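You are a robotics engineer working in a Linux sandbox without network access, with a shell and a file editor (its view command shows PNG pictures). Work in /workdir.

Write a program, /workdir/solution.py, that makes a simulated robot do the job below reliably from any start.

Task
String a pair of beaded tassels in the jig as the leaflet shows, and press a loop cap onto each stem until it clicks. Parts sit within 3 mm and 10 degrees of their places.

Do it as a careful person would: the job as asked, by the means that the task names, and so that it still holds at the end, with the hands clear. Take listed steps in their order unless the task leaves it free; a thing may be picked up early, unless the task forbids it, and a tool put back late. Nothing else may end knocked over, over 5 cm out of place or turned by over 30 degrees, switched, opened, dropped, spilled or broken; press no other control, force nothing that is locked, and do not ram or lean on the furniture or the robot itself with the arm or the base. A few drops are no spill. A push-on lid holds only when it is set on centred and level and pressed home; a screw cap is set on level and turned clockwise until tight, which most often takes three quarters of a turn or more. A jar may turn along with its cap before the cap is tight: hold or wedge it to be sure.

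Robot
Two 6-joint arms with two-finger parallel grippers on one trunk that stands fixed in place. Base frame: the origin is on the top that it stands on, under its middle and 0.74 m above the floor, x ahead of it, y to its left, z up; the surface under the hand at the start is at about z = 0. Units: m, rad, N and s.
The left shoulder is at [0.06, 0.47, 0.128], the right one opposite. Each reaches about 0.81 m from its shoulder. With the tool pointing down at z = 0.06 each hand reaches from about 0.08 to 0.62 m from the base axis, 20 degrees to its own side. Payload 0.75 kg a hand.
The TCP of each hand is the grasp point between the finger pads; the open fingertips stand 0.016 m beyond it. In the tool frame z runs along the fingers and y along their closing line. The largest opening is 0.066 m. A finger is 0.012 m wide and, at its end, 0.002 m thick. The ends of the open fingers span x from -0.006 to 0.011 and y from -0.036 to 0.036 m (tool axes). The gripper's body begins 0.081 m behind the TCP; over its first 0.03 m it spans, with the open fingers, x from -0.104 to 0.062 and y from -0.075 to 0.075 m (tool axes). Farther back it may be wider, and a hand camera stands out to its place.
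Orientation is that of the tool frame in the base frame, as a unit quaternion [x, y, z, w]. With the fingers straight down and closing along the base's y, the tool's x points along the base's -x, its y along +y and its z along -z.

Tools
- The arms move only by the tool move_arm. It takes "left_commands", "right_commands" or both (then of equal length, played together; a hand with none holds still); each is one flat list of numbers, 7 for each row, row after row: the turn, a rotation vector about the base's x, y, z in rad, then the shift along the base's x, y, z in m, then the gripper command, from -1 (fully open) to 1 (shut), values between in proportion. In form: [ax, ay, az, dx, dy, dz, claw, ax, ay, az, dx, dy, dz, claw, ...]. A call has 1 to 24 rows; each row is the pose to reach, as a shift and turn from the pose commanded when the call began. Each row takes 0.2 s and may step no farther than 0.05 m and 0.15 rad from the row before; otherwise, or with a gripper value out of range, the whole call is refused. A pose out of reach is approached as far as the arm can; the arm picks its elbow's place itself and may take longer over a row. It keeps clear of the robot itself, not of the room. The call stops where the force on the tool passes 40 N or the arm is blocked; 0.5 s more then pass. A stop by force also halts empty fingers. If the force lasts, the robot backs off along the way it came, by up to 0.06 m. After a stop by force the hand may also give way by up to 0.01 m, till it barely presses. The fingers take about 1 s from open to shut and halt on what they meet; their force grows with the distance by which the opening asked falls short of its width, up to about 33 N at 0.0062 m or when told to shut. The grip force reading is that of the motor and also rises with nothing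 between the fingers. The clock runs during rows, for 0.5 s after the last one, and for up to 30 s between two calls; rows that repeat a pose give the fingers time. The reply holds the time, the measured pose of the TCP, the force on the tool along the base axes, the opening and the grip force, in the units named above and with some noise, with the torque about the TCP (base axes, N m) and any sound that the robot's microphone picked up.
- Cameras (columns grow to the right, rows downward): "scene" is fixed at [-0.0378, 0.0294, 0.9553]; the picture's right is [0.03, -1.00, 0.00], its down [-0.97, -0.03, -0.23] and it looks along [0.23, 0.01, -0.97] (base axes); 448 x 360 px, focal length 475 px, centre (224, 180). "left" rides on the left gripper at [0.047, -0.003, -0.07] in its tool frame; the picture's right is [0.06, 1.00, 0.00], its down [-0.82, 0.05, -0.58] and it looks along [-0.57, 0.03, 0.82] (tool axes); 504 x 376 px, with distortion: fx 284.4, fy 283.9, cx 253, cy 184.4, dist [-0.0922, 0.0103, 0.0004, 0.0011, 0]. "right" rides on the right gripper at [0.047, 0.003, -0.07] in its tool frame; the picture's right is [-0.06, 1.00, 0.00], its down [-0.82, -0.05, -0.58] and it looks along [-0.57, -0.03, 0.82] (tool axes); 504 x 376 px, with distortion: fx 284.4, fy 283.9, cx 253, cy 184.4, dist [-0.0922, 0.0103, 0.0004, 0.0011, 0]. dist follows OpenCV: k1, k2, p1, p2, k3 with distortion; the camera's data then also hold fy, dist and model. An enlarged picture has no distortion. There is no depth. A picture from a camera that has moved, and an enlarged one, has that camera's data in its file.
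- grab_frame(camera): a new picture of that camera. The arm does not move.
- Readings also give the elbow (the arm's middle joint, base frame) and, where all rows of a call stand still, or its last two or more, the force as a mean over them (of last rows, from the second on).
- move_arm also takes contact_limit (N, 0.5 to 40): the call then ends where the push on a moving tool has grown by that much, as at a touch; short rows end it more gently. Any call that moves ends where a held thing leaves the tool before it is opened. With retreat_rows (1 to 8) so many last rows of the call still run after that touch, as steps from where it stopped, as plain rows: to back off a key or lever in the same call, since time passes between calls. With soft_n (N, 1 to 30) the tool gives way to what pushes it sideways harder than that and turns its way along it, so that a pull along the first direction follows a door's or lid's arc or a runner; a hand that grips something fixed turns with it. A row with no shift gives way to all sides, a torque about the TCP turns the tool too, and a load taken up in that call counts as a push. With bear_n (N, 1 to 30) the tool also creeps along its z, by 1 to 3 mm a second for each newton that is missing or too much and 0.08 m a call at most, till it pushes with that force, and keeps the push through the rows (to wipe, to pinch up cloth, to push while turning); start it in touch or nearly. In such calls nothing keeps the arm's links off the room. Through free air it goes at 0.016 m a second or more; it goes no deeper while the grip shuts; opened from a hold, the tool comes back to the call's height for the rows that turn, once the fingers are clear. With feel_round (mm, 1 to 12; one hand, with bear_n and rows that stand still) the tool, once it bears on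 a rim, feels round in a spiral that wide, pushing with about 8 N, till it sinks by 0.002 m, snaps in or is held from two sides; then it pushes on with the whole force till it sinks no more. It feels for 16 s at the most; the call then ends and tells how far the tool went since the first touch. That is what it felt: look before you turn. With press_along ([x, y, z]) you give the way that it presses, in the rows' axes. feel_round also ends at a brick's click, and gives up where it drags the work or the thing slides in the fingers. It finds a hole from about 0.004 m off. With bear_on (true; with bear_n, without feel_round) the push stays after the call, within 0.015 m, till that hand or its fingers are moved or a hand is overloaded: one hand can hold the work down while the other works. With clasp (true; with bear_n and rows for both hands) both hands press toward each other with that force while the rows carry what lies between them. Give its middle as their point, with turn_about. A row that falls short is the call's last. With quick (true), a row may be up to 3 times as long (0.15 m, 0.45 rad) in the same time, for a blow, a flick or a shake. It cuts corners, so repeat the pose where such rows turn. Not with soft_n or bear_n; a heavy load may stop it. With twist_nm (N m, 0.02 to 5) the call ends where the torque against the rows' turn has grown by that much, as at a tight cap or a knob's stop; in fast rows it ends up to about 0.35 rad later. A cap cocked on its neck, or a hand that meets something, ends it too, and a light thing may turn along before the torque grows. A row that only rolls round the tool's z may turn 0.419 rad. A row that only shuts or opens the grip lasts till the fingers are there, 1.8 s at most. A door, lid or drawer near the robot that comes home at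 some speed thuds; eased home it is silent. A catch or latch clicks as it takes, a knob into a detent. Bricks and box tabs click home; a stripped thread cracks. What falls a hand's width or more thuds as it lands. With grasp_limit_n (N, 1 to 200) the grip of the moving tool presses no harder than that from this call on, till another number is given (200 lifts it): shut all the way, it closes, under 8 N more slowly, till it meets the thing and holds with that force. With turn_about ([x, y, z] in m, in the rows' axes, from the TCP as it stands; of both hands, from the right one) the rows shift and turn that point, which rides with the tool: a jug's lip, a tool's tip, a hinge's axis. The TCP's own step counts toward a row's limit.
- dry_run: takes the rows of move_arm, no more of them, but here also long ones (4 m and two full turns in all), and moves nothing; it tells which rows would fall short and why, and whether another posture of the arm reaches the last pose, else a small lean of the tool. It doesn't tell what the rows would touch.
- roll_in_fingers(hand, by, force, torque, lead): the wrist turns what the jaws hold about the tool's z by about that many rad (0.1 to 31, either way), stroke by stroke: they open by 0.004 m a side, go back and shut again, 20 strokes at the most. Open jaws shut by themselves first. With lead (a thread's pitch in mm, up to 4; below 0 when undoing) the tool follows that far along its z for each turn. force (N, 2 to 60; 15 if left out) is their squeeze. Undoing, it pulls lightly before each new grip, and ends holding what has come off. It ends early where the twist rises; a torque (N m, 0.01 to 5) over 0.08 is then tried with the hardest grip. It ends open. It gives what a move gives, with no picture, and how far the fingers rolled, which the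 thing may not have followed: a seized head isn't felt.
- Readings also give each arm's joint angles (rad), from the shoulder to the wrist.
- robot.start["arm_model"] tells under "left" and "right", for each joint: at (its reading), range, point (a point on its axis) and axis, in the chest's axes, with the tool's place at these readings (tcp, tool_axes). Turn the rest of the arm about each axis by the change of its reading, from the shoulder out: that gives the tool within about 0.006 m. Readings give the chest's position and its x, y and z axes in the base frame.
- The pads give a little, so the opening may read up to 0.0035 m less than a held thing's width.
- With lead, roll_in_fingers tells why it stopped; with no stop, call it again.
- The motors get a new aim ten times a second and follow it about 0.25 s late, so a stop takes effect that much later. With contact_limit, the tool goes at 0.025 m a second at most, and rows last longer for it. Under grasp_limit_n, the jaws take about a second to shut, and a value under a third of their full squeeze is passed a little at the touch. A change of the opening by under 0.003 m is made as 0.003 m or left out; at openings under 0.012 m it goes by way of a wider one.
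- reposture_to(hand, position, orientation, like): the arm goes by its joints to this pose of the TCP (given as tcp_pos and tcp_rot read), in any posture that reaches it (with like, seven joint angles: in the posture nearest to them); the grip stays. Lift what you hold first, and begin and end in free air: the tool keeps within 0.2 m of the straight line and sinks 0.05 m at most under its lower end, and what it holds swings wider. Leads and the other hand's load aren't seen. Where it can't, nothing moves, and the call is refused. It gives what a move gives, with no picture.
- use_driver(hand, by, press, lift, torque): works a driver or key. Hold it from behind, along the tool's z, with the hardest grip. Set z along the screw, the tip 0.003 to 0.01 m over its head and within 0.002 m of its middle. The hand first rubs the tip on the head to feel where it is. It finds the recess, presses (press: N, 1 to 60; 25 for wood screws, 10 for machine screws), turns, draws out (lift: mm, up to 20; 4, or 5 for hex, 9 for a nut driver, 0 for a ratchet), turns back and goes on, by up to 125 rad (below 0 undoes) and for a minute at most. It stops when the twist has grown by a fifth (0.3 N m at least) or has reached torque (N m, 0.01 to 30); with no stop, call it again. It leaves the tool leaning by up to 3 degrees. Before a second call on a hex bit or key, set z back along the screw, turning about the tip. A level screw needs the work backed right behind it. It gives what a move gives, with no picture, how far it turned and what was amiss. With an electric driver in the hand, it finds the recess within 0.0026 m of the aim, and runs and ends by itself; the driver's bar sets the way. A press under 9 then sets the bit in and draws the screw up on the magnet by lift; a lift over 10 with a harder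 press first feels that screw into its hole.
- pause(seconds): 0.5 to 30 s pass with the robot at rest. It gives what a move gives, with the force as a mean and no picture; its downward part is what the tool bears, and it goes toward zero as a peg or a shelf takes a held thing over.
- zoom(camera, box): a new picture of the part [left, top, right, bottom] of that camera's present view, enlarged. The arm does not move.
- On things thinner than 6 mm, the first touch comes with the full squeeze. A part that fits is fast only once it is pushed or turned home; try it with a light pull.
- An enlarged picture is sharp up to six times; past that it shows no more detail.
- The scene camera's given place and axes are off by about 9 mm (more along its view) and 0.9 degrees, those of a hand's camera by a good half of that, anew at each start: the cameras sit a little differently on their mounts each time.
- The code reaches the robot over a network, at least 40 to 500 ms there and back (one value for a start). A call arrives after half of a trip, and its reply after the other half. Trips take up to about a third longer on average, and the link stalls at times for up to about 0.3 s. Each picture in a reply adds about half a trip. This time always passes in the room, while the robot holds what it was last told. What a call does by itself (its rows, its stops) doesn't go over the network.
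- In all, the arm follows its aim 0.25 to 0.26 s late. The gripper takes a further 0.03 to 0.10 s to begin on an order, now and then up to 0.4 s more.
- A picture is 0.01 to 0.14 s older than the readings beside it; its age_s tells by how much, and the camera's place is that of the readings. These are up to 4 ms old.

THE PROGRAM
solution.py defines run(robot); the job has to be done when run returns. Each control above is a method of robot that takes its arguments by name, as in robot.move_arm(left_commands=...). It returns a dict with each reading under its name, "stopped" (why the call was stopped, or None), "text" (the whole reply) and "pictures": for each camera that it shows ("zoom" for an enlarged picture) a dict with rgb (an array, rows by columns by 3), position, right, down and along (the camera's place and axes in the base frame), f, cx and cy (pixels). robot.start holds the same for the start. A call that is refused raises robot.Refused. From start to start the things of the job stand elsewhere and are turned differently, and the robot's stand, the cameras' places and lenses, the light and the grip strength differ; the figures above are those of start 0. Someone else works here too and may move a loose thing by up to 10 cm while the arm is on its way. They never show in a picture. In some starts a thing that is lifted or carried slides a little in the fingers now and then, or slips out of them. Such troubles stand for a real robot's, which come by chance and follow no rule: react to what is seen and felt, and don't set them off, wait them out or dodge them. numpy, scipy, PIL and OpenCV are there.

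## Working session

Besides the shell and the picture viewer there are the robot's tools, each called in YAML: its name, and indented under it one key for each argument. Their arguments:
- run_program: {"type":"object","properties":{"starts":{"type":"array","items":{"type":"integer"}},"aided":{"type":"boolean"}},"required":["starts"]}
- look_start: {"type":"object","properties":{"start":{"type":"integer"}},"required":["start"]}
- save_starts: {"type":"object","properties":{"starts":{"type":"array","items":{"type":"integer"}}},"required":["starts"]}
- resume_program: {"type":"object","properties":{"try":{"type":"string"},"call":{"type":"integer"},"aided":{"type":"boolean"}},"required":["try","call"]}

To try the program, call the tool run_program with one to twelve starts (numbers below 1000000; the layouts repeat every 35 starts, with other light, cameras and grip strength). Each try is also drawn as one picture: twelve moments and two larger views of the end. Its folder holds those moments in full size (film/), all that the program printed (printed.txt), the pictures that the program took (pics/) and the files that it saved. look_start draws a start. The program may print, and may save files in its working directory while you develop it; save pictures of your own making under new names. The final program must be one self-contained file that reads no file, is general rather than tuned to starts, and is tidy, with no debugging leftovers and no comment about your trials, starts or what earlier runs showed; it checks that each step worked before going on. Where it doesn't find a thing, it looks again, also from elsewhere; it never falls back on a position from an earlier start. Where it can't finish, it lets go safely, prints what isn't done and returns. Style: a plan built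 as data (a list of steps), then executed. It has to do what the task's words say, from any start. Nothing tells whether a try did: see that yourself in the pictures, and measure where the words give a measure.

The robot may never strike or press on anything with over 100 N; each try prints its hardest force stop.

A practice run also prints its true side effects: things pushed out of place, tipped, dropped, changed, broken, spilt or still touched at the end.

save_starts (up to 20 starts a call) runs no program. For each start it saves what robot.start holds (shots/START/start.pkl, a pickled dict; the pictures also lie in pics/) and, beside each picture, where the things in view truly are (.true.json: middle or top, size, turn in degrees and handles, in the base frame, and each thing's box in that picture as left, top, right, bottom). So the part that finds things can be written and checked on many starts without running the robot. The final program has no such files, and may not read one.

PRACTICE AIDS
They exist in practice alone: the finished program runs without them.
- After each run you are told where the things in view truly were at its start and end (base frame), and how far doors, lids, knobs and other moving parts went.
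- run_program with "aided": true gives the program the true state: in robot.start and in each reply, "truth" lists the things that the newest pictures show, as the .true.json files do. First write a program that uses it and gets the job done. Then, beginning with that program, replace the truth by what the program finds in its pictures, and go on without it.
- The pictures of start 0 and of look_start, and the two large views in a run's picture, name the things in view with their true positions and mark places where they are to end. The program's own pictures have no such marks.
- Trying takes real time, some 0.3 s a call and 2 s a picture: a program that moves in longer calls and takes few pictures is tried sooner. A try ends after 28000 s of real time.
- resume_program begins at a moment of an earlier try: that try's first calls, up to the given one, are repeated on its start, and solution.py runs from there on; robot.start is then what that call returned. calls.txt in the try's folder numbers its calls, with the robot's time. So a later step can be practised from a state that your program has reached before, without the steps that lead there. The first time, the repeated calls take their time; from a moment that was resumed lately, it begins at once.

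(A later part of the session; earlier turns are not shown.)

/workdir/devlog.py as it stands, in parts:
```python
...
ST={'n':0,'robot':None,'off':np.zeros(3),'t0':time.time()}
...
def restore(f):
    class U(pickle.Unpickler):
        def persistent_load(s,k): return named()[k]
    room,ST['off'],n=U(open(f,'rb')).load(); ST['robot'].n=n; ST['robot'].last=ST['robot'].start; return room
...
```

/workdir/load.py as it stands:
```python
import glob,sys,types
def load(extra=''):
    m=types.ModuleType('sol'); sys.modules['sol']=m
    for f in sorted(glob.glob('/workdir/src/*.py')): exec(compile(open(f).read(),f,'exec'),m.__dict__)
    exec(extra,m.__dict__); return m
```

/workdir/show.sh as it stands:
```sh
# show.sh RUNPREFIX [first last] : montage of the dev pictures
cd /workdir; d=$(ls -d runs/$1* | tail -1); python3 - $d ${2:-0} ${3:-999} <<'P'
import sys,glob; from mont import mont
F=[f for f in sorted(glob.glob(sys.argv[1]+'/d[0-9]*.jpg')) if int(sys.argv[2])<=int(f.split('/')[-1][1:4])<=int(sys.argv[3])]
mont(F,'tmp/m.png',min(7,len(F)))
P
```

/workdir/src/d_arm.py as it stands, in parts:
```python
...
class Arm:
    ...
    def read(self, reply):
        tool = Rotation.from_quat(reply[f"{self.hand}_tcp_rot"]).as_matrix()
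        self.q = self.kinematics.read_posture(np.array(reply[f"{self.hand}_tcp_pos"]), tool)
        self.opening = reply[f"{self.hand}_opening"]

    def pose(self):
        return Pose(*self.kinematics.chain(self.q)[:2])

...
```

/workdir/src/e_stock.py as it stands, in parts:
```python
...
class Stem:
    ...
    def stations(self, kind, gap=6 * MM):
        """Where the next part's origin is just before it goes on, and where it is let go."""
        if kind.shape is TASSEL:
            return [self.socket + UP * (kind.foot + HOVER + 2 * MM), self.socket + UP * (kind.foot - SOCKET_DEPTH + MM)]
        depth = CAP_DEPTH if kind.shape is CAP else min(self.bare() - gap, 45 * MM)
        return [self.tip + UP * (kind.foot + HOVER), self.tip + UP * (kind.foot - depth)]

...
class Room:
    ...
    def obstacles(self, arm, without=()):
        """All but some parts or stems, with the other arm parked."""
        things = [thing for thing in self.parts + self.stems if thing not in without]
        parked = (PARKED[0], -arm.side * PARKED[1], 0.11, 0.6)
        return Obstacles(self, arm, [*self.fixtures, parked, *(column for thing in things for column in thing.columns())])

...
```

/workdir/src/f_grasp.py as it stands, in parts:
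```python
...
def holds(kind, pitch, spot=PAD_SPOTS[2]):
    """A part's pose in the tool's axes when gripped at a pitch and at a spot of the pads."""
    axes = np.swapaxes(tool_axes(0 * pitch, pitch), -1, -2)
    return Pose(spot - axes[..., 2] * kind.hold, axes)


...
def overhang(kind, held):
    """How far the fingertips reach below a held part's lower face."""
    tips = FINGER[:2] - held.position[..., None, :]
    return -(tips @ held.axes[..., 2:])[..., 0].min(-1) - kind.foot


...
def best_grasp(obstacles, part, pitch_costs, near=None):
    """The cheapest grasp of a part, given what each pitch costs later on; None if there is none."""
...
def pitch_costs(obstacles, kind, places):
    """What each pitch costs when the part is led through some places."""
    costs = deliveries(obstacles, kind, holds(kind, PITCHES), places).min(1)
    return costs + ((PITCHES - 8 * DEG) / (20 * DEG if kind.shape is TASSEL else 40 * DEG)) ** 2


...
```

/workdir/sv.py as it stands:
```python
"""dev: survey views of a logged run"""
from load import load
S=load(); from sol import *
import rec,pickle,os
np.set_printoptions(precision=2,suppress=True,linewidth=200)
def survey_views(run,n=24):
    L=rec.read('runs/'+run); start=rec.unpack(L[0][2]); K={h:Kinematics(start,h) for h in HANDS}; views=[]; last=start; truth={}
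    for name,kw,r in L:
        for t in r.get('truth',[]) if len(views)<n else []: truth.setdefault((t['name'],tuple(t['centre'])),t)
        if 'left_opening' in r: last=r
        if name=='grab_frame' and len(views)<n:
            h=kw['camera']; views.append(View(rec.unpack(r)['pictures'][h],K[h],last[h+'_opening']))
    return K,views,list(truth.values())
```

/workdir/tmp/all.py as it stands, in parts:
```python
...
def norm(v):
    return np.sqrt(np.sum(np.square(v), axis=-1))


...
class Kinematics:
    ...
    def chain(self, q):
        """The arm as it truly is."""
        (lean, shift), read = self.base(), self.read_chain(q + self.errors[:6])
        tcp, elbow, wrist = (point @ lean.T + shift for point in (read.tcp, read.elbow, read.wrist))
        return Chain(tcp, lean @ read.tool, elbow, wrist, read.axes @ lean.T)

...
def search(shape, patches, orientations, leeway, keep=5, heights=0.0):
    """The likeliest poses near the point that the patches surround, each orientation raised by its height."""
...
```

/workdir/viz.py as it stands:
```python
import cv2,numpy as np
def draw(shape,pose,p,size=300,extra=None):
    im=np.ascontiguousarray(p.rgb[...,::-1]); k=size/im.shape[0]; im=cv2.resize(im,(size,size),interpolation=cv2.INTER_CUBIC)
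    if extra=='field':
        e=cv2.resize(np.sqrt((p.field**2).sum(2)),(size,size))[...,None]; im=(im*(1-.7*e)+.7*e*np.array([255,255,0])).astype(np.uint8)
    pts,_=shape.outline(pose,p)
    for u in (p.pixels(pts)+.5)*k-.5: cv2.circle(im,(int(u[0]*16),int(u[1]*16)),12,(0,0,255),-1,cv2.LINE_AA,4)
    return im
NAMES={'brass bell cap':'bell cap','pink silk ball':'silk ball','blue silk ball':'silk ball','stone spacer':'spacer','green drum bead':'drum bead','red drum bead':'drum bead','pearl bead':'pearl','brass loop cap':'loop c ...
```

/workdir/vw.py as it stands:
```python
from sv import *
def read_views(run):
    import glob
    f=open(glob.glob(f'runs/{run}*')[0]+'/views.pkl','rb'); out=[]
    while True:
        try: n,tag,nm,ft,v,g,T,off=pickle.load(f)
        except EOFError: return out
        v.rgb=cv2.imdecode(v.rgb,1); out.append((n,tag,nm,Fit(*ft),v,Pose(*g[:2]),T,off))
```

```bash
cd /workdir; grep -v -E "pick |held |down |grasp|shut|rod #|socket #" runs/016*/dev.txt | cut -c1-190 | head -150; grep stock runs/016*/dev.txt | cut -c60-900
```

```text
[40 48s 62r] cal [np.int64(1747), np.int64(1347)]
[40 48s 105r] stock jig [233.7 -15.4  40.1] yaw 176 off [-1.3  0.6  0. ] tasse(308,-231)1.0 tasse(307,312)1.0 silk (230,-189)1.0 silk (123,254)1.0 bell (253,-231)1.0 bell (160,330)1.0 spare(
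[40 48s 105r] STEP 0 set the tassel in place 0
[42 82s 127r] examine tassel #1 0.56 at [305.9 311.6  39.5] moved [-1.1 -0.9  2.7]  tilt 0 [('pink', 2, 0, 50, 0)] {'tasse': 42, 'silk ': 15} 1  pink
[53 100s 151r] crossing [183.5 -11.7  40.3] [0.2]
[57 106s 158r] hover miss [0.1 0.1 1. ] F [-2.0, 8.3, -1.2] op 1.3  
[65 115s 172r] done [('pink', 1, -1, 96, 0)]
[65 115s 172r] STEP 1 set the tassel in place 1
[68 124s 184r] examine tassel #9 0.53 at [ 308.4 -227.7   40.3] moved [0.1 3.7 3.4]  tilt 6 [('pink', 2, 6, 51, 6)] {'tasse': 23, 'silk ': 12} 1  pink
[75 137s 211r] examine tassel #10 0.42 at [ 310.  -227.5   38.8] moved [ 1.6  0.2 -1.5]  tilt 5 [('pink', 2, 6, 52, 7)] {'tasse': 10} 1  pink
[82 148s 236r] examine tassel #11 0.26 at [ 313.2 -224.8   39.4] moved [3.2 2.7 0.6]  tilt 1 [('pink', 2, 3, 52, 8)] {'tasse': 2} 1  pink
[122 200s 338r] stock jig [233.7 -15.6  40. ] yaw 176 off [-1.3  0.4  0. ] silk (230,-189)1.0 silk (123,254)1.0 tasse(308,-232)1.0 drum (169,158)1.0 bell (253,-231)1.0 bell (160,330)1.0 spar
[124 234s 362r] examine silk ball #12 0.67 at [ 230.9 -190.3   13.7] moved [  0.8  -3.  -24.5]  tilt 1 [('silk', -1, 2, 6, 0)] {'tasse': 4, 'silk ': 43} 1  pink
[126 238s 369r] examine tassel #13 0.55 at [ 307.9 -231.4   37.4] moved [-0.4  0.2  0.4]  tilt 0 [('pink', 0, 1, 53, 0)] {'tasse': 37, 'silk ': 21} 1  pink
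[137 255s 390r] crossing [283.4 -19.5  41. ] [0.2]
[143 264s 401r] hover miss [-0.   0.1  0.9] F [-8.0, -15.2, -5.9] op 1.3  
[151 274s 413r] done [('pink', -1, 0, 96, 0)]
[151 274s 413r] STEP 2 set the bell cap in place 1
[153 278s 423r] examine bell cap #21 0.56 at [ 252.  -231.3   17.7] moved [-0.7  0.1  3.5]  tilt 3 [('bell', 0, 1, -2, 0)] {'bell ': 29, 'loop ': -6} 1  brass
[162 295s 446r] crossing [283.  -19.8 178.7] [0.3]
[165 300s 454r] hover miss [-0.5  0.   0.4] F [5.1, 10.1, 1.0] op 23.5  
[173 310s 473r] target bell cap #28 0.47 at [282.7 -19.3  84.8] moved [-0.2  0.5 -0.1]  tilt 1  brass
[173 310s 473r] done [('pink', 0, 0, 96, 0), ('bell', -1, 1, 84, 0)]
[173 310s 473r] STEP 3 set the bell cap in place 0
[176 318s 484r] examine bell cap #29 0.62 at [160.6 330.3  12.1] moved [ 0.5  0.4 -0.4]  tilt 30 [('bell', 1, -1, 1, 32)] {'bell ': 36, 'loop ': 1} 1  brass
[178 324s 497r] examine bell cap #30 0.59 at [159.5 330.5  12.3] moved [-1.1  0.2  0.2]  tilt 27 [('bell', 2, -1, 1, 32)] {'bell ': 59, 'loop ': -4} 2  brass
[180 334s 508r] examine bell cap #31 0.63 at [160.3 330.7  12. ] moved [ 0.8  0.3 -0.3]  tilt 30 [('bell', 1, -1, 1, 32)] {'bell ': 29} 3  brass
[192 352s 535r] crossing [181.2 -13.6 170.6] [1.7]
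[194 354s 538r] crossing [184.2 -12.1 177.5] [0.1]
[198 360s 547r] hover miss [ 0.6 -0.   0.6] F [6.2, -14.2, 3.2] op 23.4  
[206 371s 567r] target bell cap #39 0.66 at [184.  -11.9  83.8] moved [-0.2  0.1  0. ]  tilt 1  brass
[206 371s 567r] done [('pink', 1, -1, 96, 0), ('bell', 1, -1, 84, 0)]
[206 371s 567r] STEP 4 set the silk ball in place 0
[208 375s 573r] examine silk ball #40 0.72 at [122.8 254.   11.2] moved [-0.2  0.5  1.6]  tilt 0 [('silk', 1, -1, 1, 180)] {'tasse': -10, 'silk ': 50} 1  pink
[218 392s 596r] crossing [184.  -11.6 175.9] [0.6]
[225 402s 608r] hover miss [ 0.2 -0.1  0.2] F [-3.3, 14.6, -3.2] op 24.4  
[233 413s 626r] target silk ball #47 0.61 at [185.  -12.  101.9] moved [ 1.1 -0.5  0.7]  tilt 0  pink
[233 413s 626r] done [('pink', 1, -1, 96, 0), ('bell', 1, -1, 84, 0), ('silk', 1, -1, 104, 180)]
[233 413s 626r] STEP 5 set the silk ball in place 1
[236 422s 634r] examine silk ball #48 0.76 at [ 229.7 -189.7   18.3] moved [-1.2  0.6  4.6]  tilt 0 [('silk', 0, 0, 2, 0)] {'silk ': 42} 2  pink
[247 437s 654r] crossing [283.3 -19.7 177.8] [0.3]
[252 444s 665r] hover miss [-0.1 -0.   0.9] F [-3.8, -4.7, -0.3] op 24.5  
[260 454s 686r] target silk ball #55 0.67 at [283.5 -19.2 103.5] moved [0.1 0.5 0.4]  tilt 0  pink
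[260 454s 686r] done [('pink', 0, 0, 96, 0), ('bell', 0, 1, 84, 0), ('silk', 0, 1, 104, 0)]
[260 454s 686r] STEP 6 set the stone spacer in place 1
[262 459s 693r] examine stone spacer #56 0.65 at [ 173.3 -163.6   13. ] moved [-0.5 -0.5  2.5]  tilt 1 [('stone', 0, 0, 0, 0)] {'stone': 48, 'pearl': 21} 1  plain
[271 474s 712r] crossing [283.4 -19.4 177.6] [0.1]
[276 481s 720r] hover miss [0.3 0.4 0. ] F [11.3, 20.6, 6.5] op 16.9  
[284 491s 743r] target stone spacer #63 0.56 at [282.9 -20.  119.1] moved [-0.5 -0.6  0.4]  tilt 1  plain
[284 491s 743r] done [('bell', 0, 1, 84, 0), ('silk', 0, 1, 104, 0), ('stone', -1, 0, 120, 0)]
[284 491s 743r] STEP 7 set the stone spacer in place 0
[287 499s 752r] examine stone spacer #64 0.73 at [207.3 269.2  12.4] moved [0.3 0.3 0.8]  tilt 1 [('stone', 0, -1, 1, 0)] {'stone': 54, 'pearl': 23} 1  plain
[297 516s 776r] crossing [185.3 -12.2 177. ] [0.3]
[305 526s 793r] hover miss [0.7 0.3 0.3] F [-1.0, 6.8, -6.4] op 16.8  
[313 536s 815r] target stone spacer #71 0.61 at [185.7 -12.  118.4] moved [0.4 0.2 0.3]  tilt 1  plain
[313 536s 815r] done [('bell', 0, -1, 84, 0), ('silk', 0, 0, 104, 180), ('stone', 1, -1, 120, 0)]
[313 536s 815r] STEP 8 set the drum bead in place 0
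[316 544s 827r] examine drum bead #72 0.82 at [168.3 158.5   9.4] moved [-0.4  0.1 -0.8]  tilt 1 [('drum', 0, -1, 2, 0)] {'drum ': 74} 1  green
[325 558s 847r] crossing [184.2 -11.9 177.7] [0.2]
[328 563s 853r] hover miss [0.5 0.3 0.1] F [5.6, -20.8, 5.9] op 18.9  
[336 573s 872r] target drum bead #79 0.72 at [185.2 -11.3 133.9] moved [ 0.9  0.6 -0.4]  tilt 0  green
[336 573s 872r] done [('silk', 0, 0, 104, 180), ('stone', 1, -1, 120, 0), ('drum', 1, 0, 135, 0)]
[336 573s 872r] STEP 9 set the drum bead in place 1
[339 583s 882r] examine drum bead #80 0.22 at [ 319.9 -145.2   19.7] moved [6.9 5.5 4.7]  tilt 79 [] {'drum ': -3} 1  plain
[380 638s 966r] stock jig [233.7 -15.4  39.9] yaw 176 off [-1.3  0.6  0. ] spare(251,200)1.0 pearl(195,-232)1.0 pearl(251,256)1.0 spare(255,-121)0.9 stone(160,-247)0.9 loop (240,-80)0.7 drum
[382 667s 985r] examine drum bead #81 0.80 at [ 248.8 -197.4   18. ] moved [-0.1  0.8  0.3]  tilt 0 [('drum', 0, 2, 1, 0)] {'drum ': 74} 1  green
[391 682s 1002r] crossing [283.2 -20.2 178.1] [0.2]
[395 688s 1009r] hover miss [-0.2 -0.2 -1.5] F [7.6, 17.1, 4.1] op 18.8  
[403 698s 1030r] target drum bead #88 0.74 at [283.2 -19.3 134.6] moved [-0.   0.8 -0.1]  tilt 0  green
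[403 698s 1030r] done [('silk', 0, 1, 104, 0), ('stone', 0, 1, 120, 0), ('drum', 0, 1, 135, 0)]
[403 698s 1030r] STEP 10 set the stone spacer in place 1
[405 702s 1036r] examine stone spacer #89 0.61 at [ 159.4 -247.3    5.6] moved [-0.2  0.1  1.8]  tilt 1 [('stone', 0, 1, -1, 0)] {'stone': 42, 'pearl': 17} 1  plain
[417 721s 1054r] crossing [283.4 -19.4 178.2] [0.1]
[420 726s 1060r] hover miss [-0.2  0.2 -0.4] F [8.9, 23.0, 6.1] op 16.9  
[428 735s 1082r] target stone spacer #97 0.58 at [282.5 -20.  150.7] moved [-0.9 -0.5  0.4]  tilt 0  plain
[428 735s 1082r] done [('stone', 0, 1, 120, 0), ('drum', 0, 1, 135, 0), ('stone', -1, 0, 151, 0)]
[428 735s 1082r] STEP 11 set the stone spacer in place 0
[431 743s 1092r] examine pearl #98 0.76 at [250.2 255.9  14.4] moved [-1.8 -1.9  1.9]  tilt 0 [('pearl', 2, 0, 1, 0)] {'stone': 26, 'pearl': 46} 1  plain
[434 753s 1103r] examine stone spacer #99 0.66 at [341.4 216.3   7.6] moved [ 0.5 -0.4 -2.6]  tilt 34 [('stone', 0, -1, 0, 35)] {'stone': 43, 'pearl': 18} 1  plain
[436 759s 1112r] examine stone spacer #100 0.65 at [341.2 216.4   7.8] moved [-0.1  0.1  0.3]  tilt 35 [('stone', 0, -1, 0, 35)] {'stone': 91, 'pearl': 16} 2  plain
[438 766s 1117r] examine stone spacer #101 0.57 at [341.3 216.    7.6] moved [ 0.1 -0.5 -0.2]  tilt 35 [('stone', 0, 0, 0, 35)] {'stone': 46} 3  plain
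[449 781s 1134r] crossing [184.8 -12.6 177.9] [0.1]
[452 786s 1139r] hover miss [ 0.4 -0.4  0.4] F [-2.6, 12.7, -5.6] op 16.9  
[459 794s 1152r] crossing [184.5 -12.5 177.5] [0.1]
[465 802s 1161r] hover miss [-0.3  0.3 -0.6] F [2.0, -10.0, -0.4] op 16.9  
[473 811s 1174r] target stone spacer #112 0.59 at [184.4 -12.6 149.8] moved [-0.2 -0.1  0.2]  tilt 2  plain
[473 811s 1174r] done [('stone', 1, -1, 120, 0), ('drum', 1, 0, 135, 0), ('stone', 0, -1, 151, 0)]
[473 811s 1174r] STEP 12 set the pearl in place 0
[475 815s 1178r] examine pearl #113 0.74 at [250.4 255.7  14.6] moved [ 0.3 -0.2  0.2]  tilt 0 [('pearl', 1, 0, 0, 0)] {'pearl': 47} 2  plain
[485 830s 1194r] crossing [184.7 -12.5 177.7] [0.1]
[488 835s 1199r] hover miss [-0.2 -0.5 -1. ] F [4.5, -17.4, 4.2] op 15.5  
[495 843s 1216r] target pearl #120 0.65 at [184.9 -12.7 161.3] moved [ 0.1 -0.2  0. ]  tilt 1  plain
[495 843s 1216r] done [('drum', 1, 0, 135, 0), ('stone', 0, -1, 150, 0), ('pearl', 1, -1, 162, 0)]
[495 843s 1216r] STEP 13 set the pearl in place 1
[499 853s 1226r] examine pearl #121 0.72 at [ 195.5 -231.7   15.2] moved [0.2 0.5 1.9]  tilt 0 [('pearl', -1, 0, 0, 0)] {'stone': 32, 'pearl': 45} 1  plain
[509 869s 1248r] crossing [283.4 -19.4 177.9] [0.2]
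[513 874s 1257r] hover miss [ 0.2 -0.4  0.1] F [4.9, 10.9, 0.6] op 15.5  
[520 882s 1276r] target pearl #128 0.63 at [283.9 -20.1 161.6] moved [ 0.6 -0.7  0.1]  tilt 0  plain
[520 882s 1276r] done [('drum', 0, 1, 135, 0), ('stone', -1, 0, 150, 0), ('pearl', 0, 0, 162, 0)]
[520 882s 1276r] STEP 14 set the loop cap on 1
[522 885s 1284r] examine loop cap #129 0.78 at [240.1 -80.3   6. ] moved [ 0.2 -0.3  1. ]  tilt 91 [] {'bell ': 2, 'loop ': 52} 1  brass
[524 891s 1294r] examine loop cap #130 0.72 at [239.8 -81.    5.7] moved [-0.3 -0.7 -0.4]  tilt 91 [] {'bell ': 3, 'loop ': 91} 2  brass
[527 904s 1306r] examine loop cap #131 0.68 at [128.4 208.4   5.4] moved [ 1.1 -0.   0.8]  tilt 90 [('loop', 1, -5, 2, 90)] {'bell ': 1, 'loop ': 40} 1  brass
[529 911s 1317r] examine loop cap #132 0.74 at [127.9 208.7   4.9] moved [-0.5  0.3 -0.6]  tilt 90 [('loop', 2, -5, 2, 90)] {'bell ': -6, 'loop ': 86} 2  brass
[532 923s 1332r] examine loop cap #133 0.66 at [239.3 -79.6   5.5] moved [-0.5  1.4 -0.2]  tilt 90 [] {'loop ': 44} 1  brass
[534 929s 1340r] examine loop cap #134 0.70 at [239.6 -80.6   5.1] moved [ 0.2 -1.1 -0.3]  tilt 91 [] {'loop ': 81} 2  brass
[538 943s 1351r] examine loop cap #135 0.69 at [128.1 208.5   5.6] moved [ 0.2 -0.2  0.7]  tilt 90 [('loop', 2, -5, 1, 90)] {'loop ': 44} 1  brass
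[540 948s 1358r] examine loop cap #136 0.74 at [127.8 208.8   5. ] moved [-0.3  0.3 -0.8]  tilt 89 [('loop', 2, -5, 2, 90)] {'loop ': 85} 2  brass
[543 958s 1366r] examine loop cap #137 0.65 at [239.6 -79.7   6.1] moved [0.  0.9 1. ]  tilt 90 [] {'loop ': 40} 1  brass
[545 965s 1374r] examine loop cap #138 0.69 at [239.6 -80.5   5. ] moved [-0.  -0.6 -1.2]  tilt 90 [] {'loop ': 83} 2  brass
[548 978s 1386r] examine loop cap #139 0.67 at [128.2 208.3   5.4] moved [ 0.4 -0.5  0.3]  tilt 90 [('loop', 2, -5, 2, 90)] {'loop ': 45} 1  brass
[550 983s 1393r] examine loop cap #140 0.69 at [127.9 208.7   4.7] moved [-0.3  0.4 -0.6]  tilt 90 [('loop', 2, -5, 2, 90)] {'loop ': 85} 2  brass
[591 1039s 1477r] stock jig [233.7 -15.6  40. ] yaw 176 off [-1.3  0.4  0. ] spare(250,201)1.0 loop (240,-80)0.8 spare(254,-122)0.8 loop (127,208)0.7 stone(434,303)0.6 stone(511,307)0.6 ston
[593 1065s 1496r] examine loop cap #141 0.68 at [239.6 -79.7   6.2] moved [-0.7 -0.2  2.1]  tilt 90 [] {'bell ': 3, 'loop ': 45} 1  brass
[595 1072s 1508r] examine loop cap #142 0.67 at [239.2 -80.5   5.8] moved [-0.4 -0.8 -0.3]  tilt 91 [] {'bell ': 2, 'loop ': 80} 2  brass
[599 1090s 1527r] examine loop cap #143 0.68 at [128.3 208.4   5.7] moved [1.  0.2 0.7]  tilt 90 [('loop', 1, -5, 1, 90)] {'bell ': 1, 'loop ': 47} 1  brass
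[601 1097s 1543r] examine loop cap #144 0.75 at [128.2 208.7   5. ] moved [-0.2  0.4 -0.8]  tilt 90 [('loop', 2, -5, 2, 90)] {'bell ': -2, 'loop ': 86} 2  brass
[601 1097s 1543r] TROUBLE no loop cap could be found and taken
[607 1118s 1566r] examine loop cap #145 0.66 at [239.7 -79.6   6. ] moved [0.5 1.  0.2]  tilt 90 [] {'loop ': 44} 1  brass
[609 1126s 1579r] examine loop cap #146 0.67 at [239.2 -80.6   5.7] moved [-0.5 -1.  -0.3]  tilt 91 [] {'loop ': 83} 2  brass
[613 1141s 1599r] examine loop cap #147 0.67 at [128.3 208.1   5.5] moved [ 0.2 -0.6  0.5]  tilt 90 [('loop', 1, -5, 1, 90)] {'loop ': 39} 1  brass
[615 1147s 1611r] examine loop cap #148 0.74 at [127.9 208.6   5.1] moved [-0.5  0.5 -0.5]  tilt 90 [('loop', 2, -5, 2, 90)] {'loop ': 79} 2  brass
[618 1159s 1625r] examine loop cap #149 0.67 at [239.7 -79.8   6. ] moved [0.5 0.7 0.3]  tilt 90 [] {'loop ': 45} 1  brass
[620 1166s 1637r] examine loop cap #150 0.68 at [239.1 -80.7   5.7] moved [-0.5 -0.9 -0.3]  tilt 91 [] {'loop ': 78} 2  brass
[624 1181s 1655r] examine loop cap #151 0.68 at [128.3 208.2   5.5] moved [ 0.5 -0.5  0.4]  tilt 90 [('loop', 1, -5, 2, 90)] {'loop ': 44} 1  brass
[626 1188s 1665r] examine loop cap #152 0.74 at [127.9 208.8   5.1] moved [-0.4  0.7 -0.4]  tilt 90 [('loop', 2, -5, 2, 90)] {'loop ': 83} 2  brass
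[666 1244s 1762r] stock jig [233.8 -15.6  40.1] yaw 176 off [-1.2  0.4  0. ] spare(250,201)1.0 spare(253,-123)0.8 stone(433,304)0.8 loop (127,208)0.7 loop (240,-81)0.5 stone(508,297)0.5
[668 1276s 1788r] examine loop cap #153 0.67 at [239.6 -79.7   5.8] moved [-0.1  1.4 -1.8]  tilt 92 [] {'bell ': 6, 'loop ': 33} 1  brass
[670 1283s 1800r] examine loop cap #154 0.64 at [239.1 -79.8   6. ] moved [-0.6 -0.1  0.3]  tilt 90 [] {'bell ': 9, 'loop ': 74} 2  brass
[673 1297s 1813r] examine loop cap #155 0.66 at [128.4 208.4   5.8] moved [1.2 0.2 1.3]  tilt 90 [('loop', 1, -5, 1, 90)] {'bell ': -1, 'loop ': 41} 1  brass
[675 1304s 1827r] examine loop cap #156 0.74 at [128.  208.8   4.9] moved [-0.4  0.4 -0.9]  tilt 90 [('loop', 2, -5, 2, 90)] {'bell ': -5, 'loop ': 80} 2  brass
[678 1319s 1841r] examine loop cap #157 0.70 at [239.6 -79.9   6. ] moved [ 0.5 -0.1 -0. ]  tilt 90 [] {'loop ': 43} 1  brass
[680 1327s 1852r] examine loop cap #158 0.69 at [239.4 -80.5   4.9] moved [-0.1 -0.5 -1.2]  tilt 90 [] {'loop ': 85} 2  brass
[683 1340s 1868r] examine loop cap #159 0.65 at [128.4 208.4   5.7] moved [ 0.4 -0.4  0.8]  tilt 90 [('loop', 1, -5, 1, 90)] {'loop ': 41} 1  brass
[683 1340s 1868r] TROUBLE no loop cap could be found and taken
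[688 1350s 1882r] examine loop cap #160 0.75 at [128.  208.9   5. ] moved [-0.5  0.4 -1. ]  tilt 89 [('loop', 2, -5, 2, 90)] {'loop ': 84} 2  brass
[691 1362s 1893r] examine loop cap #161 0.69 at [239.6 -79.7   6. ] moved [0.2 0.8 1.1]  tilt 90 [] {'loop ': 45} 1  brass
[693 1369s 1904r] examine loop cap #162 0.70 at [239.4 -80.5   5.3] moved [-0.1 -0.8 -0.6]  tilt 91 [] {'loop ': 82} 2  brass
[696 1382s 1916r] examine loop cap #163 0.69 at [128.4 208.2   5.5] moved [ 0.4 -0.6  0.5]  tilt 90 [('loop', 1, -5, 2, 90)] {'loop ': 46} 1  brass
[698 1388s 1924r] examine loop cap #164 0.73 at [128.1 208.7   4.7] moved [-0.3  0.4 -0.8]  tilt 89 [('loop', 2, -5, 2, 90)] {'loop ': 83} 2  brass
[739 1444s 2009r] stock jig [233.6 -15.5  40.2] yaw 176 off [-1.4  0.5  0. ] spare(250,201)1.0 spare(254,-121)0.8 loop (240,-80)0.8 loop (127,208)0.6 stone(494,302)0.4
[741 1470s 2032r] examine loop cap #165 0.65 at [239.4 -79.8   6.1] moved [-0.5  0.1  0.9]  tilt 90 [] {'bell ': 3, 'loop ': 44} 1  brass
[743 1479s 2048r] examine loop cap #166 0.68 at [239.  -80.6   5.7] moved [-0.3 -0.7 -0.5]  tilt 90 [] {'bell ': 2, 'loop ': 81} 2  brass
[747 1496s 2065r] examine loop cap #167 0.64 at [128.2 208.2   5.3] moved [ 1.  -0.1  0.7]  tilt 90 [('loop', 1, -5, 2, 90)] {'bell ': 0, 'loop ': 41} 1  brass
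[749 1504s 2077r] examine loop cap #168 0.67 at [127.7 207.8   5.4] moved [-0.5 -0.4  0. ]  tilt 91 [('loop', 2, -4, 2, 90)] {'bell ': -4, 'loop ': 74} 2  brass
[752 1519s 2093r] examine loop cap #169 0.65 at [239.6 -79.8   6.1] moved [0.6 0.8 0.4]  tilt 90 [] {'loop ': 42} 1  brass
[754 1526s 2102r] examine loop cap #170 0.69 at [239.2 -80.5   5.5] moved [-0.4 -0.6 -0.8]  tilt 91 [] {'loop ': 83} 2  brass
[758 1540s 2116r] examine loop cap #171 0.70 at [128.3 208.4   5.5] moved [0.6 0.6 0. ]  tilt 91 [('loop', 1, -5, 2, 90)] {'loop ': 42} 1  brass
[760 1546s 2125r] examine loop cap #172 0.77 at [127.9 208.8   5. ] moved [-0.3  0.4 -0.4]  tilt 89 [('loop', 2, -5, 2, 90)] {'loop ': 88} 2  brass
[763 1557s 2138r] examine loop cap #173 0.67 at [239.4 -79.7   6.1] moved [0.3 0.9 0.6]  tilt 90 [] {'loop ': 44} 1  brass
.3  0.6  0. ] tasse(308,-231)1.0 tasse(307,312)1.0 silk (230,-189)1.0 silk (123,254)1.0 bell (253,-231)1.0 bell (160,330)1.0 spare(251,200)1.0 stone(174,-163)1.0 stone(207,269)1.0 pearl(251,256)1.0 pearl(196,-231)1.0 drum (168,159)1.0 stone(160,-247)0.9 spare(255,-118)0.8 loop (240,-79)0.8 drum (313,-151)0.7 stone(432,304)0.7 stone(341,216)0.7 loop (127,208)0.7 stone(511,304)0.5 stone(306,-59)0.5 pearl(156,-431)0.4 stone(178,178)0.4 stone(109,-372)0.4
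-1.3  0.4  0. ] silk (230,-189)1.0 silk (123,254)1.0 tasse(308,-232)1.0 drum (169,158)1.0 bell (253,-231)1.0 bell (160,330)1.0 spare(252,200)1.0 stone(174,-163)1.0 stone(207,269)1.0 pearl(196,-231)1.0 pearl(251,256)0.9 stone(160,-247)0.9 loop (240,-80)0.8 stone(432,303)0.8 spare(254,-121)0.8 drum (313,-151)0.8 stone(342,216)0.7 stone(507,296)0.7 loop (127,208)0.7 stone(179,169)0.4 pearl(97,376)0.4 pearl(93,-376)0.4 pearl(132,262)0.4 pearl(160,24)0.4
-1.3  0.6  0. ] spare(251,200)1.0 pearl(195,-232)1.0 pearl(251,256)1.0 spare(255,-121)0.9 stone(160,-247)0.9 loop (240,-80)0.7 drum (249,-198)0.7 loop (127,208)0.7 stone(341,217)0.7 pearl(508,307)0.4 pearl(161,25)0.4
 [-1.3  0.4  0. ] spare(250,201)1.0 loop (240,-80)0.8 spare(254,-122)0.8 loop (127,208)0.7 stone(434,303)0.6 stone(511,307)0.6 stone(306,-58)0.5 pearl(156,-431)0.4 stone(96,-374)0.3
 [-1.2  0.4  0. ] spare(250,201)1.0 spare(253,-123)0.8 stone(433,304)0.8 loop (127,208)0.7 loop (240,-81)0.5 stone(508,297)0.5
 [-1.4  0.5  0. ] spare(250,201)1.0 spare(254,-121)0.8 loop (240,-80)0.8 loop (127,208)0.6 stone(494,302)0.4
```

View /workdir/runs/016_start0/film.png

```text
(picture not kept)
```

```bash
cd /workdir && grep -E "^\[(6[5-9]|7[0-9]|8[0-2]|45[0-9]|52[0-9]) " runs/016*/dev.txt | cut -c1-170; grep -E "rod #" runs/016*/dev.txt | cut -c1-120 | sed -n 3,14p; sh show.sh 016 22 49
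```

```text
[65 115s 172r] target rod #8 0.70 at [184.4 -12.  178. ] moved [ 1.  -0.3  0. ]  tilt 0  brass
[65 115s 172r] done [('pink', 1, -1, 96, 0)]
[65 115s 172r] STEP 1 set the tassel in place 1
[65 115s 173r] pick tassel [ 308.2 -231.4   36.9] known False right direct True cost 0.2
[68 124s 184r] examine tassel #9 0.53 at [ 308.4 -227.7   40.3] moved [0.1 3.7 3.4]  tilt 6 [('pink', 2, 6, 51, 6)] {'tasse': 23, 'silk ': 12} 1  pink
[68 124s 185r] pick tassel [ 308.4 -227.7   40.3] known True right direct True cost 0.4
[70 130s 195r] grasp miss [ 0.9 -0.3  0.3] cost 0.4 jaws 14 tilt 5 pitch 5 spot [-3.6  0.  94.7]
[71 131s 198r] shut opening 0.0 force 9.2 
[73 134s 204r] pick tassel [ 308.4 -227.7   40.3] known False right direct True cost 0.2
[75 137s 211r] examine tassel #10 0.42 at [ 310.  -227.5   38.8] moved [ 1.6  0.2 -1.5]  tilt 5 [('pink', 2, 6, 52, 7)] {'tasse': 10} 1  pink
[75 137s 212r] pick tassel [ 310.  -227.5   38.8] known True right direct True cost 0.4
[77 142s 221r] grasp miss [-0.2 -1.1 -0.2] cost 0.4 jaws 14 tilt 5 pitch 5 spot [-3.6  0.  94.7]
[78 143s 224r] shut opening 0.0 force 6.5 
[80 146s 231r] pick tassel [ 310.  -227.5   38.8] known False right direct True cost 0.2
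[82 148s 236r] examine tassel #11 0.26 at [ 313.2 -224.8   39.4] moved [3.2 2.7 0.6]  tilt 1 [('pink', 2, 3, 52, 8)] {'tasse': 2} 1  pink
[451 783s 1137r] held stone spacer #105 0.59 at [ 2.6 -0.1 13. ] moved [ 0.4 -0.1 -0.4] turned 3 pitch 21 roll -0 
[452 786s 1139r] hover miss [ 0.4 -0.4  0.4] F [-2.6, 12.7, -5.6] op 16.9  
[453 788s 1142r] down miss [ 1.2 -4.6  8.2] F [1.3, -9.9, 13.2] op 16.9  
[455 789s 1146r] held stone spacer #106 0.60 at [ 2.5 -0.2 13.1] moved [-0.1 -0.   0.1] turned 2 pitch 23 roll 0 
[457 792s 1149r] target rod #107 0.66 at [184.7 -12.6 177.9] moved [-0.1 -0.  -0. ]  tilt 0  brass
[459 794s 1152r] target rod #108 0.64 at [184.5 -12.3 177.9] moved [-0.3  0.3  0. ]  tilt 1  brass
[459 794s 1152r] crossing [184.5 -12.5 177.5] [0.1]
[520 882s 1276r] target pearl #128 0.63 at [283.9 -20.1 161.6] moved [ 0.6 -0.7  0.1]  tilt 0  plain
[520 882s 1276r] done [('drum', 0, 1, 135, 0), ('stone', -1, 0, 150, 0), ('pearl', 0, 0, 162, 0)]
[520 882s 1276r] STEP 14 set the loop cap on 1
[520 882s 1277r] pick loop cap [239.9 -80.    5.1] known False right direct False cost inf
[522 885s 1284r] examine loop cap #129 0.78 at [240.1 -80.3   6. ] moved [ 0.2 -0.3  1. ]  tilt 91 [] {'bell ': 2, 'loop ': 52} 1  brass
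[522 885s 1284r] pick loop cap [240.1 -80.3   6.1] known False right direct False cost inf
[524 891s 1294r] examine loop cap #130 0.72 at [239.8 -81.    5.7] moved [-0.3 -0.7 -0.4]  tilt 91 [] {'bell ': 3, 'loop ': 91} 2  brass
[524 891s 1294r] pick loop cap [239.8 -81.    5.7] known True right direct False cost inf
[524 891s 1294r] pick loop cap [127.3 208.4   4.6] known False right direct False cost inf
[527 904s 1306r] examine loop cap #131 0.68 at [128.4 208.4   5.4] moved [ 1.1 -0.   0.8]  tilt 90 [('loop', 1, -5, 2, 90)] {'bell ': 1, 'loop ': 40} 1  brass
[527 904s 1306r] pick loop cap [128.4 208.4   5.5] known False left direct False cost inf
[529 911s 1317r] examine loop cap #132 0.74 at [127.9 208.7   4.9] moved [-0.5  0.3 -0.6]  tilt 90 [('loop', 2, -5, 2, 90)] {'bell ': -6, 'loop ': 86} 2  brass
[529 911s 1318r] pick loop cap [127.9 208.7   4.9] known True left direct False cost inf
[529 911s 1318r] pick loop cap [239.8 -81.    5.7] known False right direct False cost inf
[160 292s 441r] target rod #23 0.74 at [283.1 -19.7 178. ] moved [-0.2 -0.2  0. ]  tilt 0  brass
[162 295s 446r] target rod #24 0.72 at [282.9 -20.2 178. ] moved [-0.5 -0.7  0. ]  tilt 0  brass
[190 350s 530r] target rod #33 0.61 at [184.4 -12.  178. ] moved [ 1.  -0.3  0. ]  tilt 0  plain
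[192 352s 535r] target rod #34 0.40 at [178.5 -16.  178. ] moved [-5.  -4.3 -0. ]  tilt 0  brass
[194 354s 538r] target rod #35 0.61 at [184.1 -11.8 178. ] moved [ 0.6 -0.2  0. ]  tilt 0  brass
[216 390s 593r] target rod #42 0.47 at [183.1 -12.2 177.5] moved [-1.2 -0.2 -0. ]  tilt 0  brass
[218 392s 596r] target rod #43 0.64 at [184.5 -11.9 177.5] moved [ 0.2  0.1 -0. ]  tilt 0  brass
[245 435s 650r] target rod #50 0.67 at [283.2 -19.8 178.7] moved [ 0.2 -0.  -0. ]  tilt 1  brass
[247 437s 654r] target rod #51 0.69 at [282.6 -19.3 178.7] moved [-0.4  0.5  0. ]  tilt 1  brass
[269 472s 708r] target rod #58 0.65 at [283.4 -19.4 177.8] moved [0.1 0.3 0. ]  tilt 0  brass
[271 474s 712r] target rod #59 0.65 at [283.3 -19.4 177.8] moved [-0.   0.4 -0. ]  tilt 1  brass
[295 514s 772r] target rod #66 0.69 at [185.3 -12.6 176. ] moved [ 1.3 -1.   0. ]  tilt 0  brass
```

View /workdir/tmp/m.png

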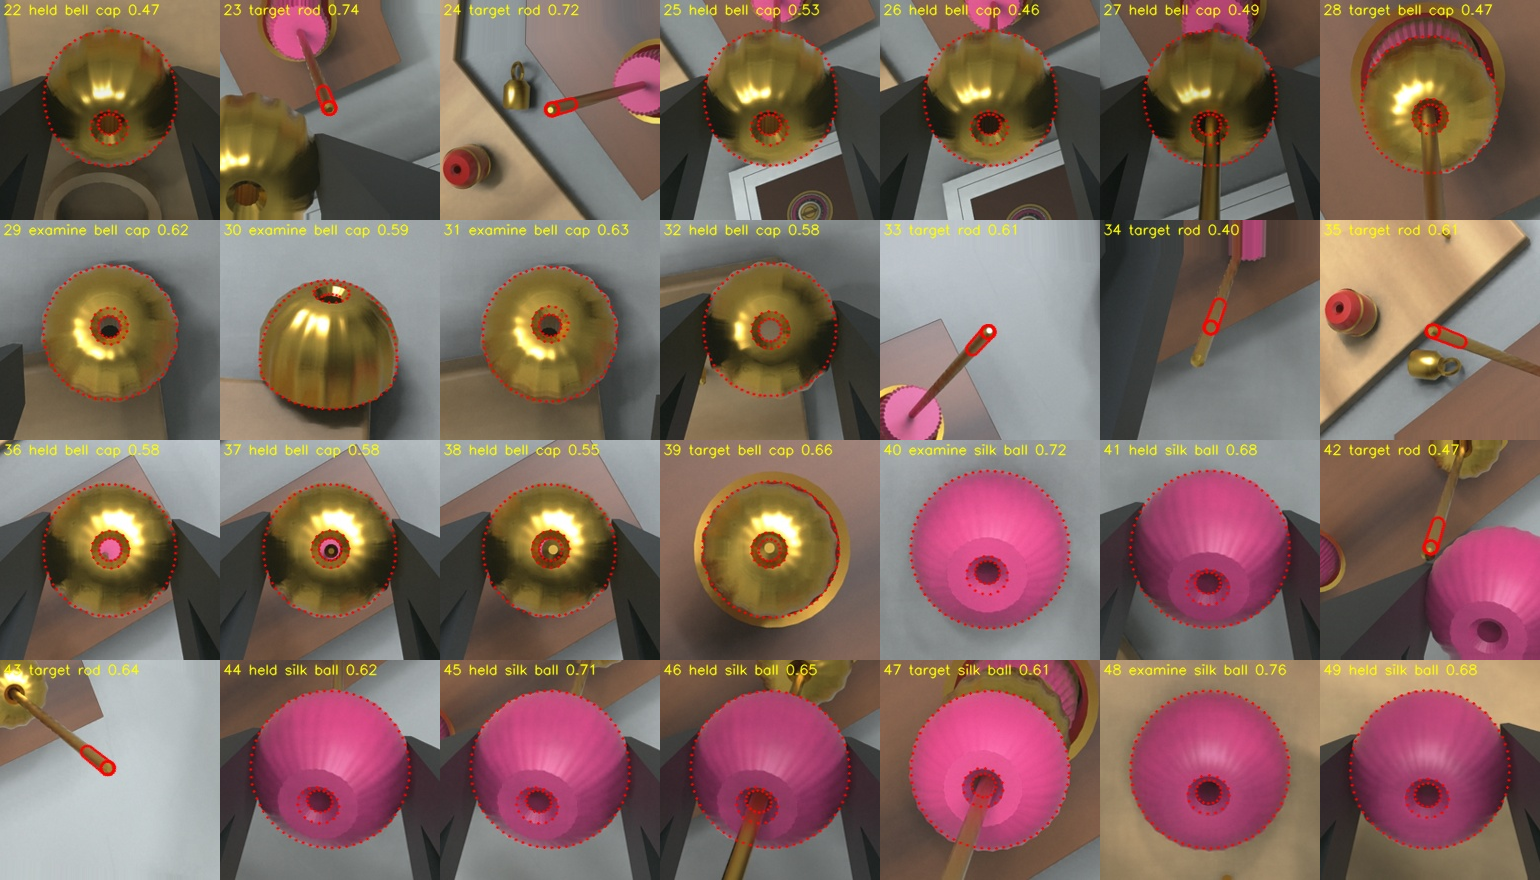

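```bash
cd /workdir && cat > t_tip.py <<'E'
"""per threading: true (part - stack) offset implied by the estimates"""
from vw import *
import sys,glob,re
V=read_views(sys.argv[1]); txt=open(glob.glob(f'runs/{sys.argv[1]}*')[0]+'/dev.txt').read().split('\n')
tip=None; byn={x[0]:x for x in V}
for i,l in enumerate(txt):
    if 'crossing' in l: tip=np.array(re.search(r'crossing \[(.*?)\]',l)[1].split(),float)/1e3
    if 'hover miss' in l and '#' in txt[i-1]:
        n,tag,nm,f,v,g,T,off=byn[int(re.search(r'#(\d+)',txt[i-1])[1])]
        tcp,tool=v.kinematics.chain(v.q)[:2]; ax=tool@f.axes[:,2]; p=tcp+tool@f.position+(ax*.051 if nm=='tassel' else 0)
        t=min(T,key=lambda t:norm(np.array(t['centre'])+off-p)); e=np.array(t['centre'])+off-p
        below=[np.array(s['centre'])+off for s in T if s is not t and norm((np.array(s['centre'])+off-tip)[:2])<.005 and s['centre'][2]<.17]
        et=(np.mean(below,0)-tip)[:2]*1e3 if below else np.zeros(2)
        print(n,nm,f'pitch {np.arctan2(f.axes[0,2],-f.axes[2,2])/DEG:.0f}','part err',(e*1e3).round(1),'tilt',t['tilt'],'tip err',et.round(1),len(below),'net',(e[:2]*1e3-et).round(1),l.split('miss')[1][:18],txt[i+1].split('miss')[1][:18])
E
python3 t_tip.py 016; grep -E "^\[(44[0-9]|45[0-9]|46[0-9]) " runs/016*/dev.txt | grep -E "held|grasp" | cut -c1-150
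cat > t_st.py <<'E'
from load import load
S=load(); from sol import *
import devlog,glob,types
def state(run,i):
    devlog.ST['robot']=types.SimpleNamespace(start={},n=0,clock=0); devlog.ST['f']=open('/dev/null','w')
    return devlog.restore(glob.glob(f'/workdir/runs/{run}*')[0]+f'/state{i}.pkl')
E
cat > t_x.py <<'E'
from t_st import *
room=state('016',14); kind=KINDS['loop cap']
for part in room.parts:
    if kind in part.fits and part.kind is kind:
        print(part.pose.position*1e3,part.pose.axes[:,2])
        for arm in room.arms:
            print(arm.hand,pitch_costs(room.obstacles(arm,[room.stems[1],part]),kind,room.stems[1].stations(kind)))
            print(best_grasp(room.obstacles(arm,[part]),part,np.zeros(len(PITCHES))))
print(overhang(kind,holds(kind,PITCHES))*1e3)
E
python3 t_x.py
```

```text
5 tassel pitch 5 part err [ 0.6  0.1 -0.9] tilt 1 tip err [0. 0.] 0 net [0.6 0.1]  [0.1 0.1 1. ] F [  [ 0.1 -0.1  1.5] 
17 tassel pitch 6 part err [ 1.  -0.1  0.2] tilt 1 tip err [0. 0.] 0 net [ 1.  -0.1]  [-0.   0.1  0.9]   [-0.1 -0.1 -0.9] 
25 bell cap pitch 4 part err [ 0.2  0.1 -2.1] tilt 5 tip err [-0.3  0.2] 1 net [ 0.5 -0.1]  [-0.5  0.   0.4]   [-0.2  0.  -0. ] 
36 bell cap pitch 29 part err [-0.1 -0.7  0.3] tilt 0 tip err [ 0.5 -0.5] 1 net [-0.6 -0.1]  [ 0.6 -0.   0.6]   [0.6 0.6 1.2] F [
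44 silk ball pitch 0 part err [ 0.2 -0.1 -0.3] tilt 172 tip err [ 0.7 -1. ] 2 net [-0.5  1. ]  [ 0.2 -0.1  0.2]   [ 0.3 -0.  -0.7] 
52 silk ball pitch 5 part err [-0.1  0.4 -0. ] tilt 0 tip err [-0.1  0.6] 2 net [-0.  -0.2]  [-0.1 -0.   0.9]   [-0.2 -0.7 -1.9] 
60 stone spacer pitch 1 part err [ 0.6  0.1 -0.4] tilt 1 tip err [0.3 0.5] 3 net [ 0.3 -0.3]  [0.3 0.4 0. ] F [  [-1.1 -0.7  1.8] 
68 stone spacer pitch 0 part err [-1.1 -0.4  0.3] tilt 1 tip err [-0.6 -0.4] 3 net [-0.5  0. ]  [0.7 0.3 0.3] F [  [0.  0.3 2. ] F [
76 drum bead pitch 0 part err [-0.9 -0.7  1.8] tilt 1 tip err [ 0.  -0.5] 4 net [-0.9 -0.2]  [0.5 0.3 0.1] F [  [ 0.6 -0.1  2.1] 
85 drum bead pitch 0 part err [-0.2  1.9  0.4] tilt 1 tip err [0.3 1.3] 4 net [-0.5  0.6]  [-0.2 -0.2 -1.5]   [-0.5 -0.3  0.2] 
94 stone spacer pitch 1 part err [0.3 0.8 0.1] tilt 1 tip err [0.3 0.8] 5 net [-0.   0.1]  [-0.2  0.2 -0.4]   [-0.2 -1.4  1. ] 
105 stone spacer pitch 21 part err [-0.8  0.7 -0.5] tilt 2 tip err [-0.5  0.6] 5 net [-0.3  0.1]  [ 0.4 -0.4  0.4]   [ 1.2 -4.6  8.2] 
109 stone spacer pitch 22 part err [-0.8  0.9 -0.1] tilt 0 tip err [-0.2  0.5] 5 net [-0.7  0.4]  [-0.3  0.3 -0.6]   [-0.2  1.4  0.5] 
117 pearl pitch 9 part err [-0.1  0.2  0.7] tilt 1 tip err [-0.5  0.4] 6 net [ 0.4 -0.2]  [-0.2 -0.5 -1. ]   [-0.2  0.6  0.1] 
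125 pearl pitch 0 part err [-0.5  0.1  0.5] tilt 1 tip err [0.2 0.6] 6 net [-0.6 -0.5]  [ 0.2 -0.4  0.1]   [-0.1  0.6 -1. ] 
[442 772s 1121r] grasp miss [0.8 0.1 0.2] cost 2.1 jaws 30 tilt 15 pitch 20 spot [ 4.   0.  12.5]
[445 775s 1126r] held stone spacer #102 0.62 at [ 2.2 -0.  13.4] moved [-1.5 -0.3  0.3] turned 3 pitch 23 roll -1 
[451 783s 1137r] held stone spacer #105 0.59 at [ 2.6 -0.1 13. ] moved [ 0.4 -0.1 -0.4] turned 3 pitch 21 roll -0 
[455 789s 1146r] held stone spacer #106 0.60 at [ 2.5 -0.2 13.1] moved [-0.1 -0.   0.1] turned 2 pitch 23 roll 0 
[461 796s 1156r] held stone spacer #109 0.62 at [ 2.8 -0.2 12.7] moved [ 0.2 -0.  -0.4] turned 1 pitch 22 roll 1 
[467 803s 1164r] held stone spacer #110 0.69 at [ 2.8 -0.2 12.7] moved [ 0.1 -0.  -0. ] turned 1 pitch 21 roll 1 
[239.9 -80.    5.1] [-0.7  0.7  0.1]
left [1.5 1.2 1.  0.8 0.6 0.5 0.4 0.8 inf 0.5 0.2 0.2 0.2 0.3 0.4 0.5 0.7 0.9 1.2 1.5 1.8 2.1 2.5]
None
right [1.5 1.2 1.  0.8 0.6 0.4 0.3 0.2 0.3 0.2 0.1 0.1 0.2 0.3 0.4 0.5 0.7 0.9 1.2 1.4 1.8 2.1 2.5]
None
[127.3 208.4   4.6] [ 0.3 -1.   0. ]
left [1.5 1.2 1.  0.8 0.6 0.5 0.4 0.8 inf 0.5 0.2 0.2 0.2 0.3 0.4 0.5 0.7 0.9 1.2 1.5 1.8 2.1 2.5]
None
right [1.5 1.2 1.  0.8 0.6 0.4 0.3 0.2 0.3 0.2 0.1 0.1 0.2 0.3 0.4 0.5 0.7 0.9 1.2 1.4 1.8 2.1 2.5]
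None
[-1.8 -2.  -2.2 -2.5 -2.8 -3.1 -3.4 -3.8 -3.5 -3.1 -2.7 -2.3 -2.  -1.7 -1.5 -1.3 -1.1 -1.  -0.9 -0.9 -0.9 -1.  -1.1]
```

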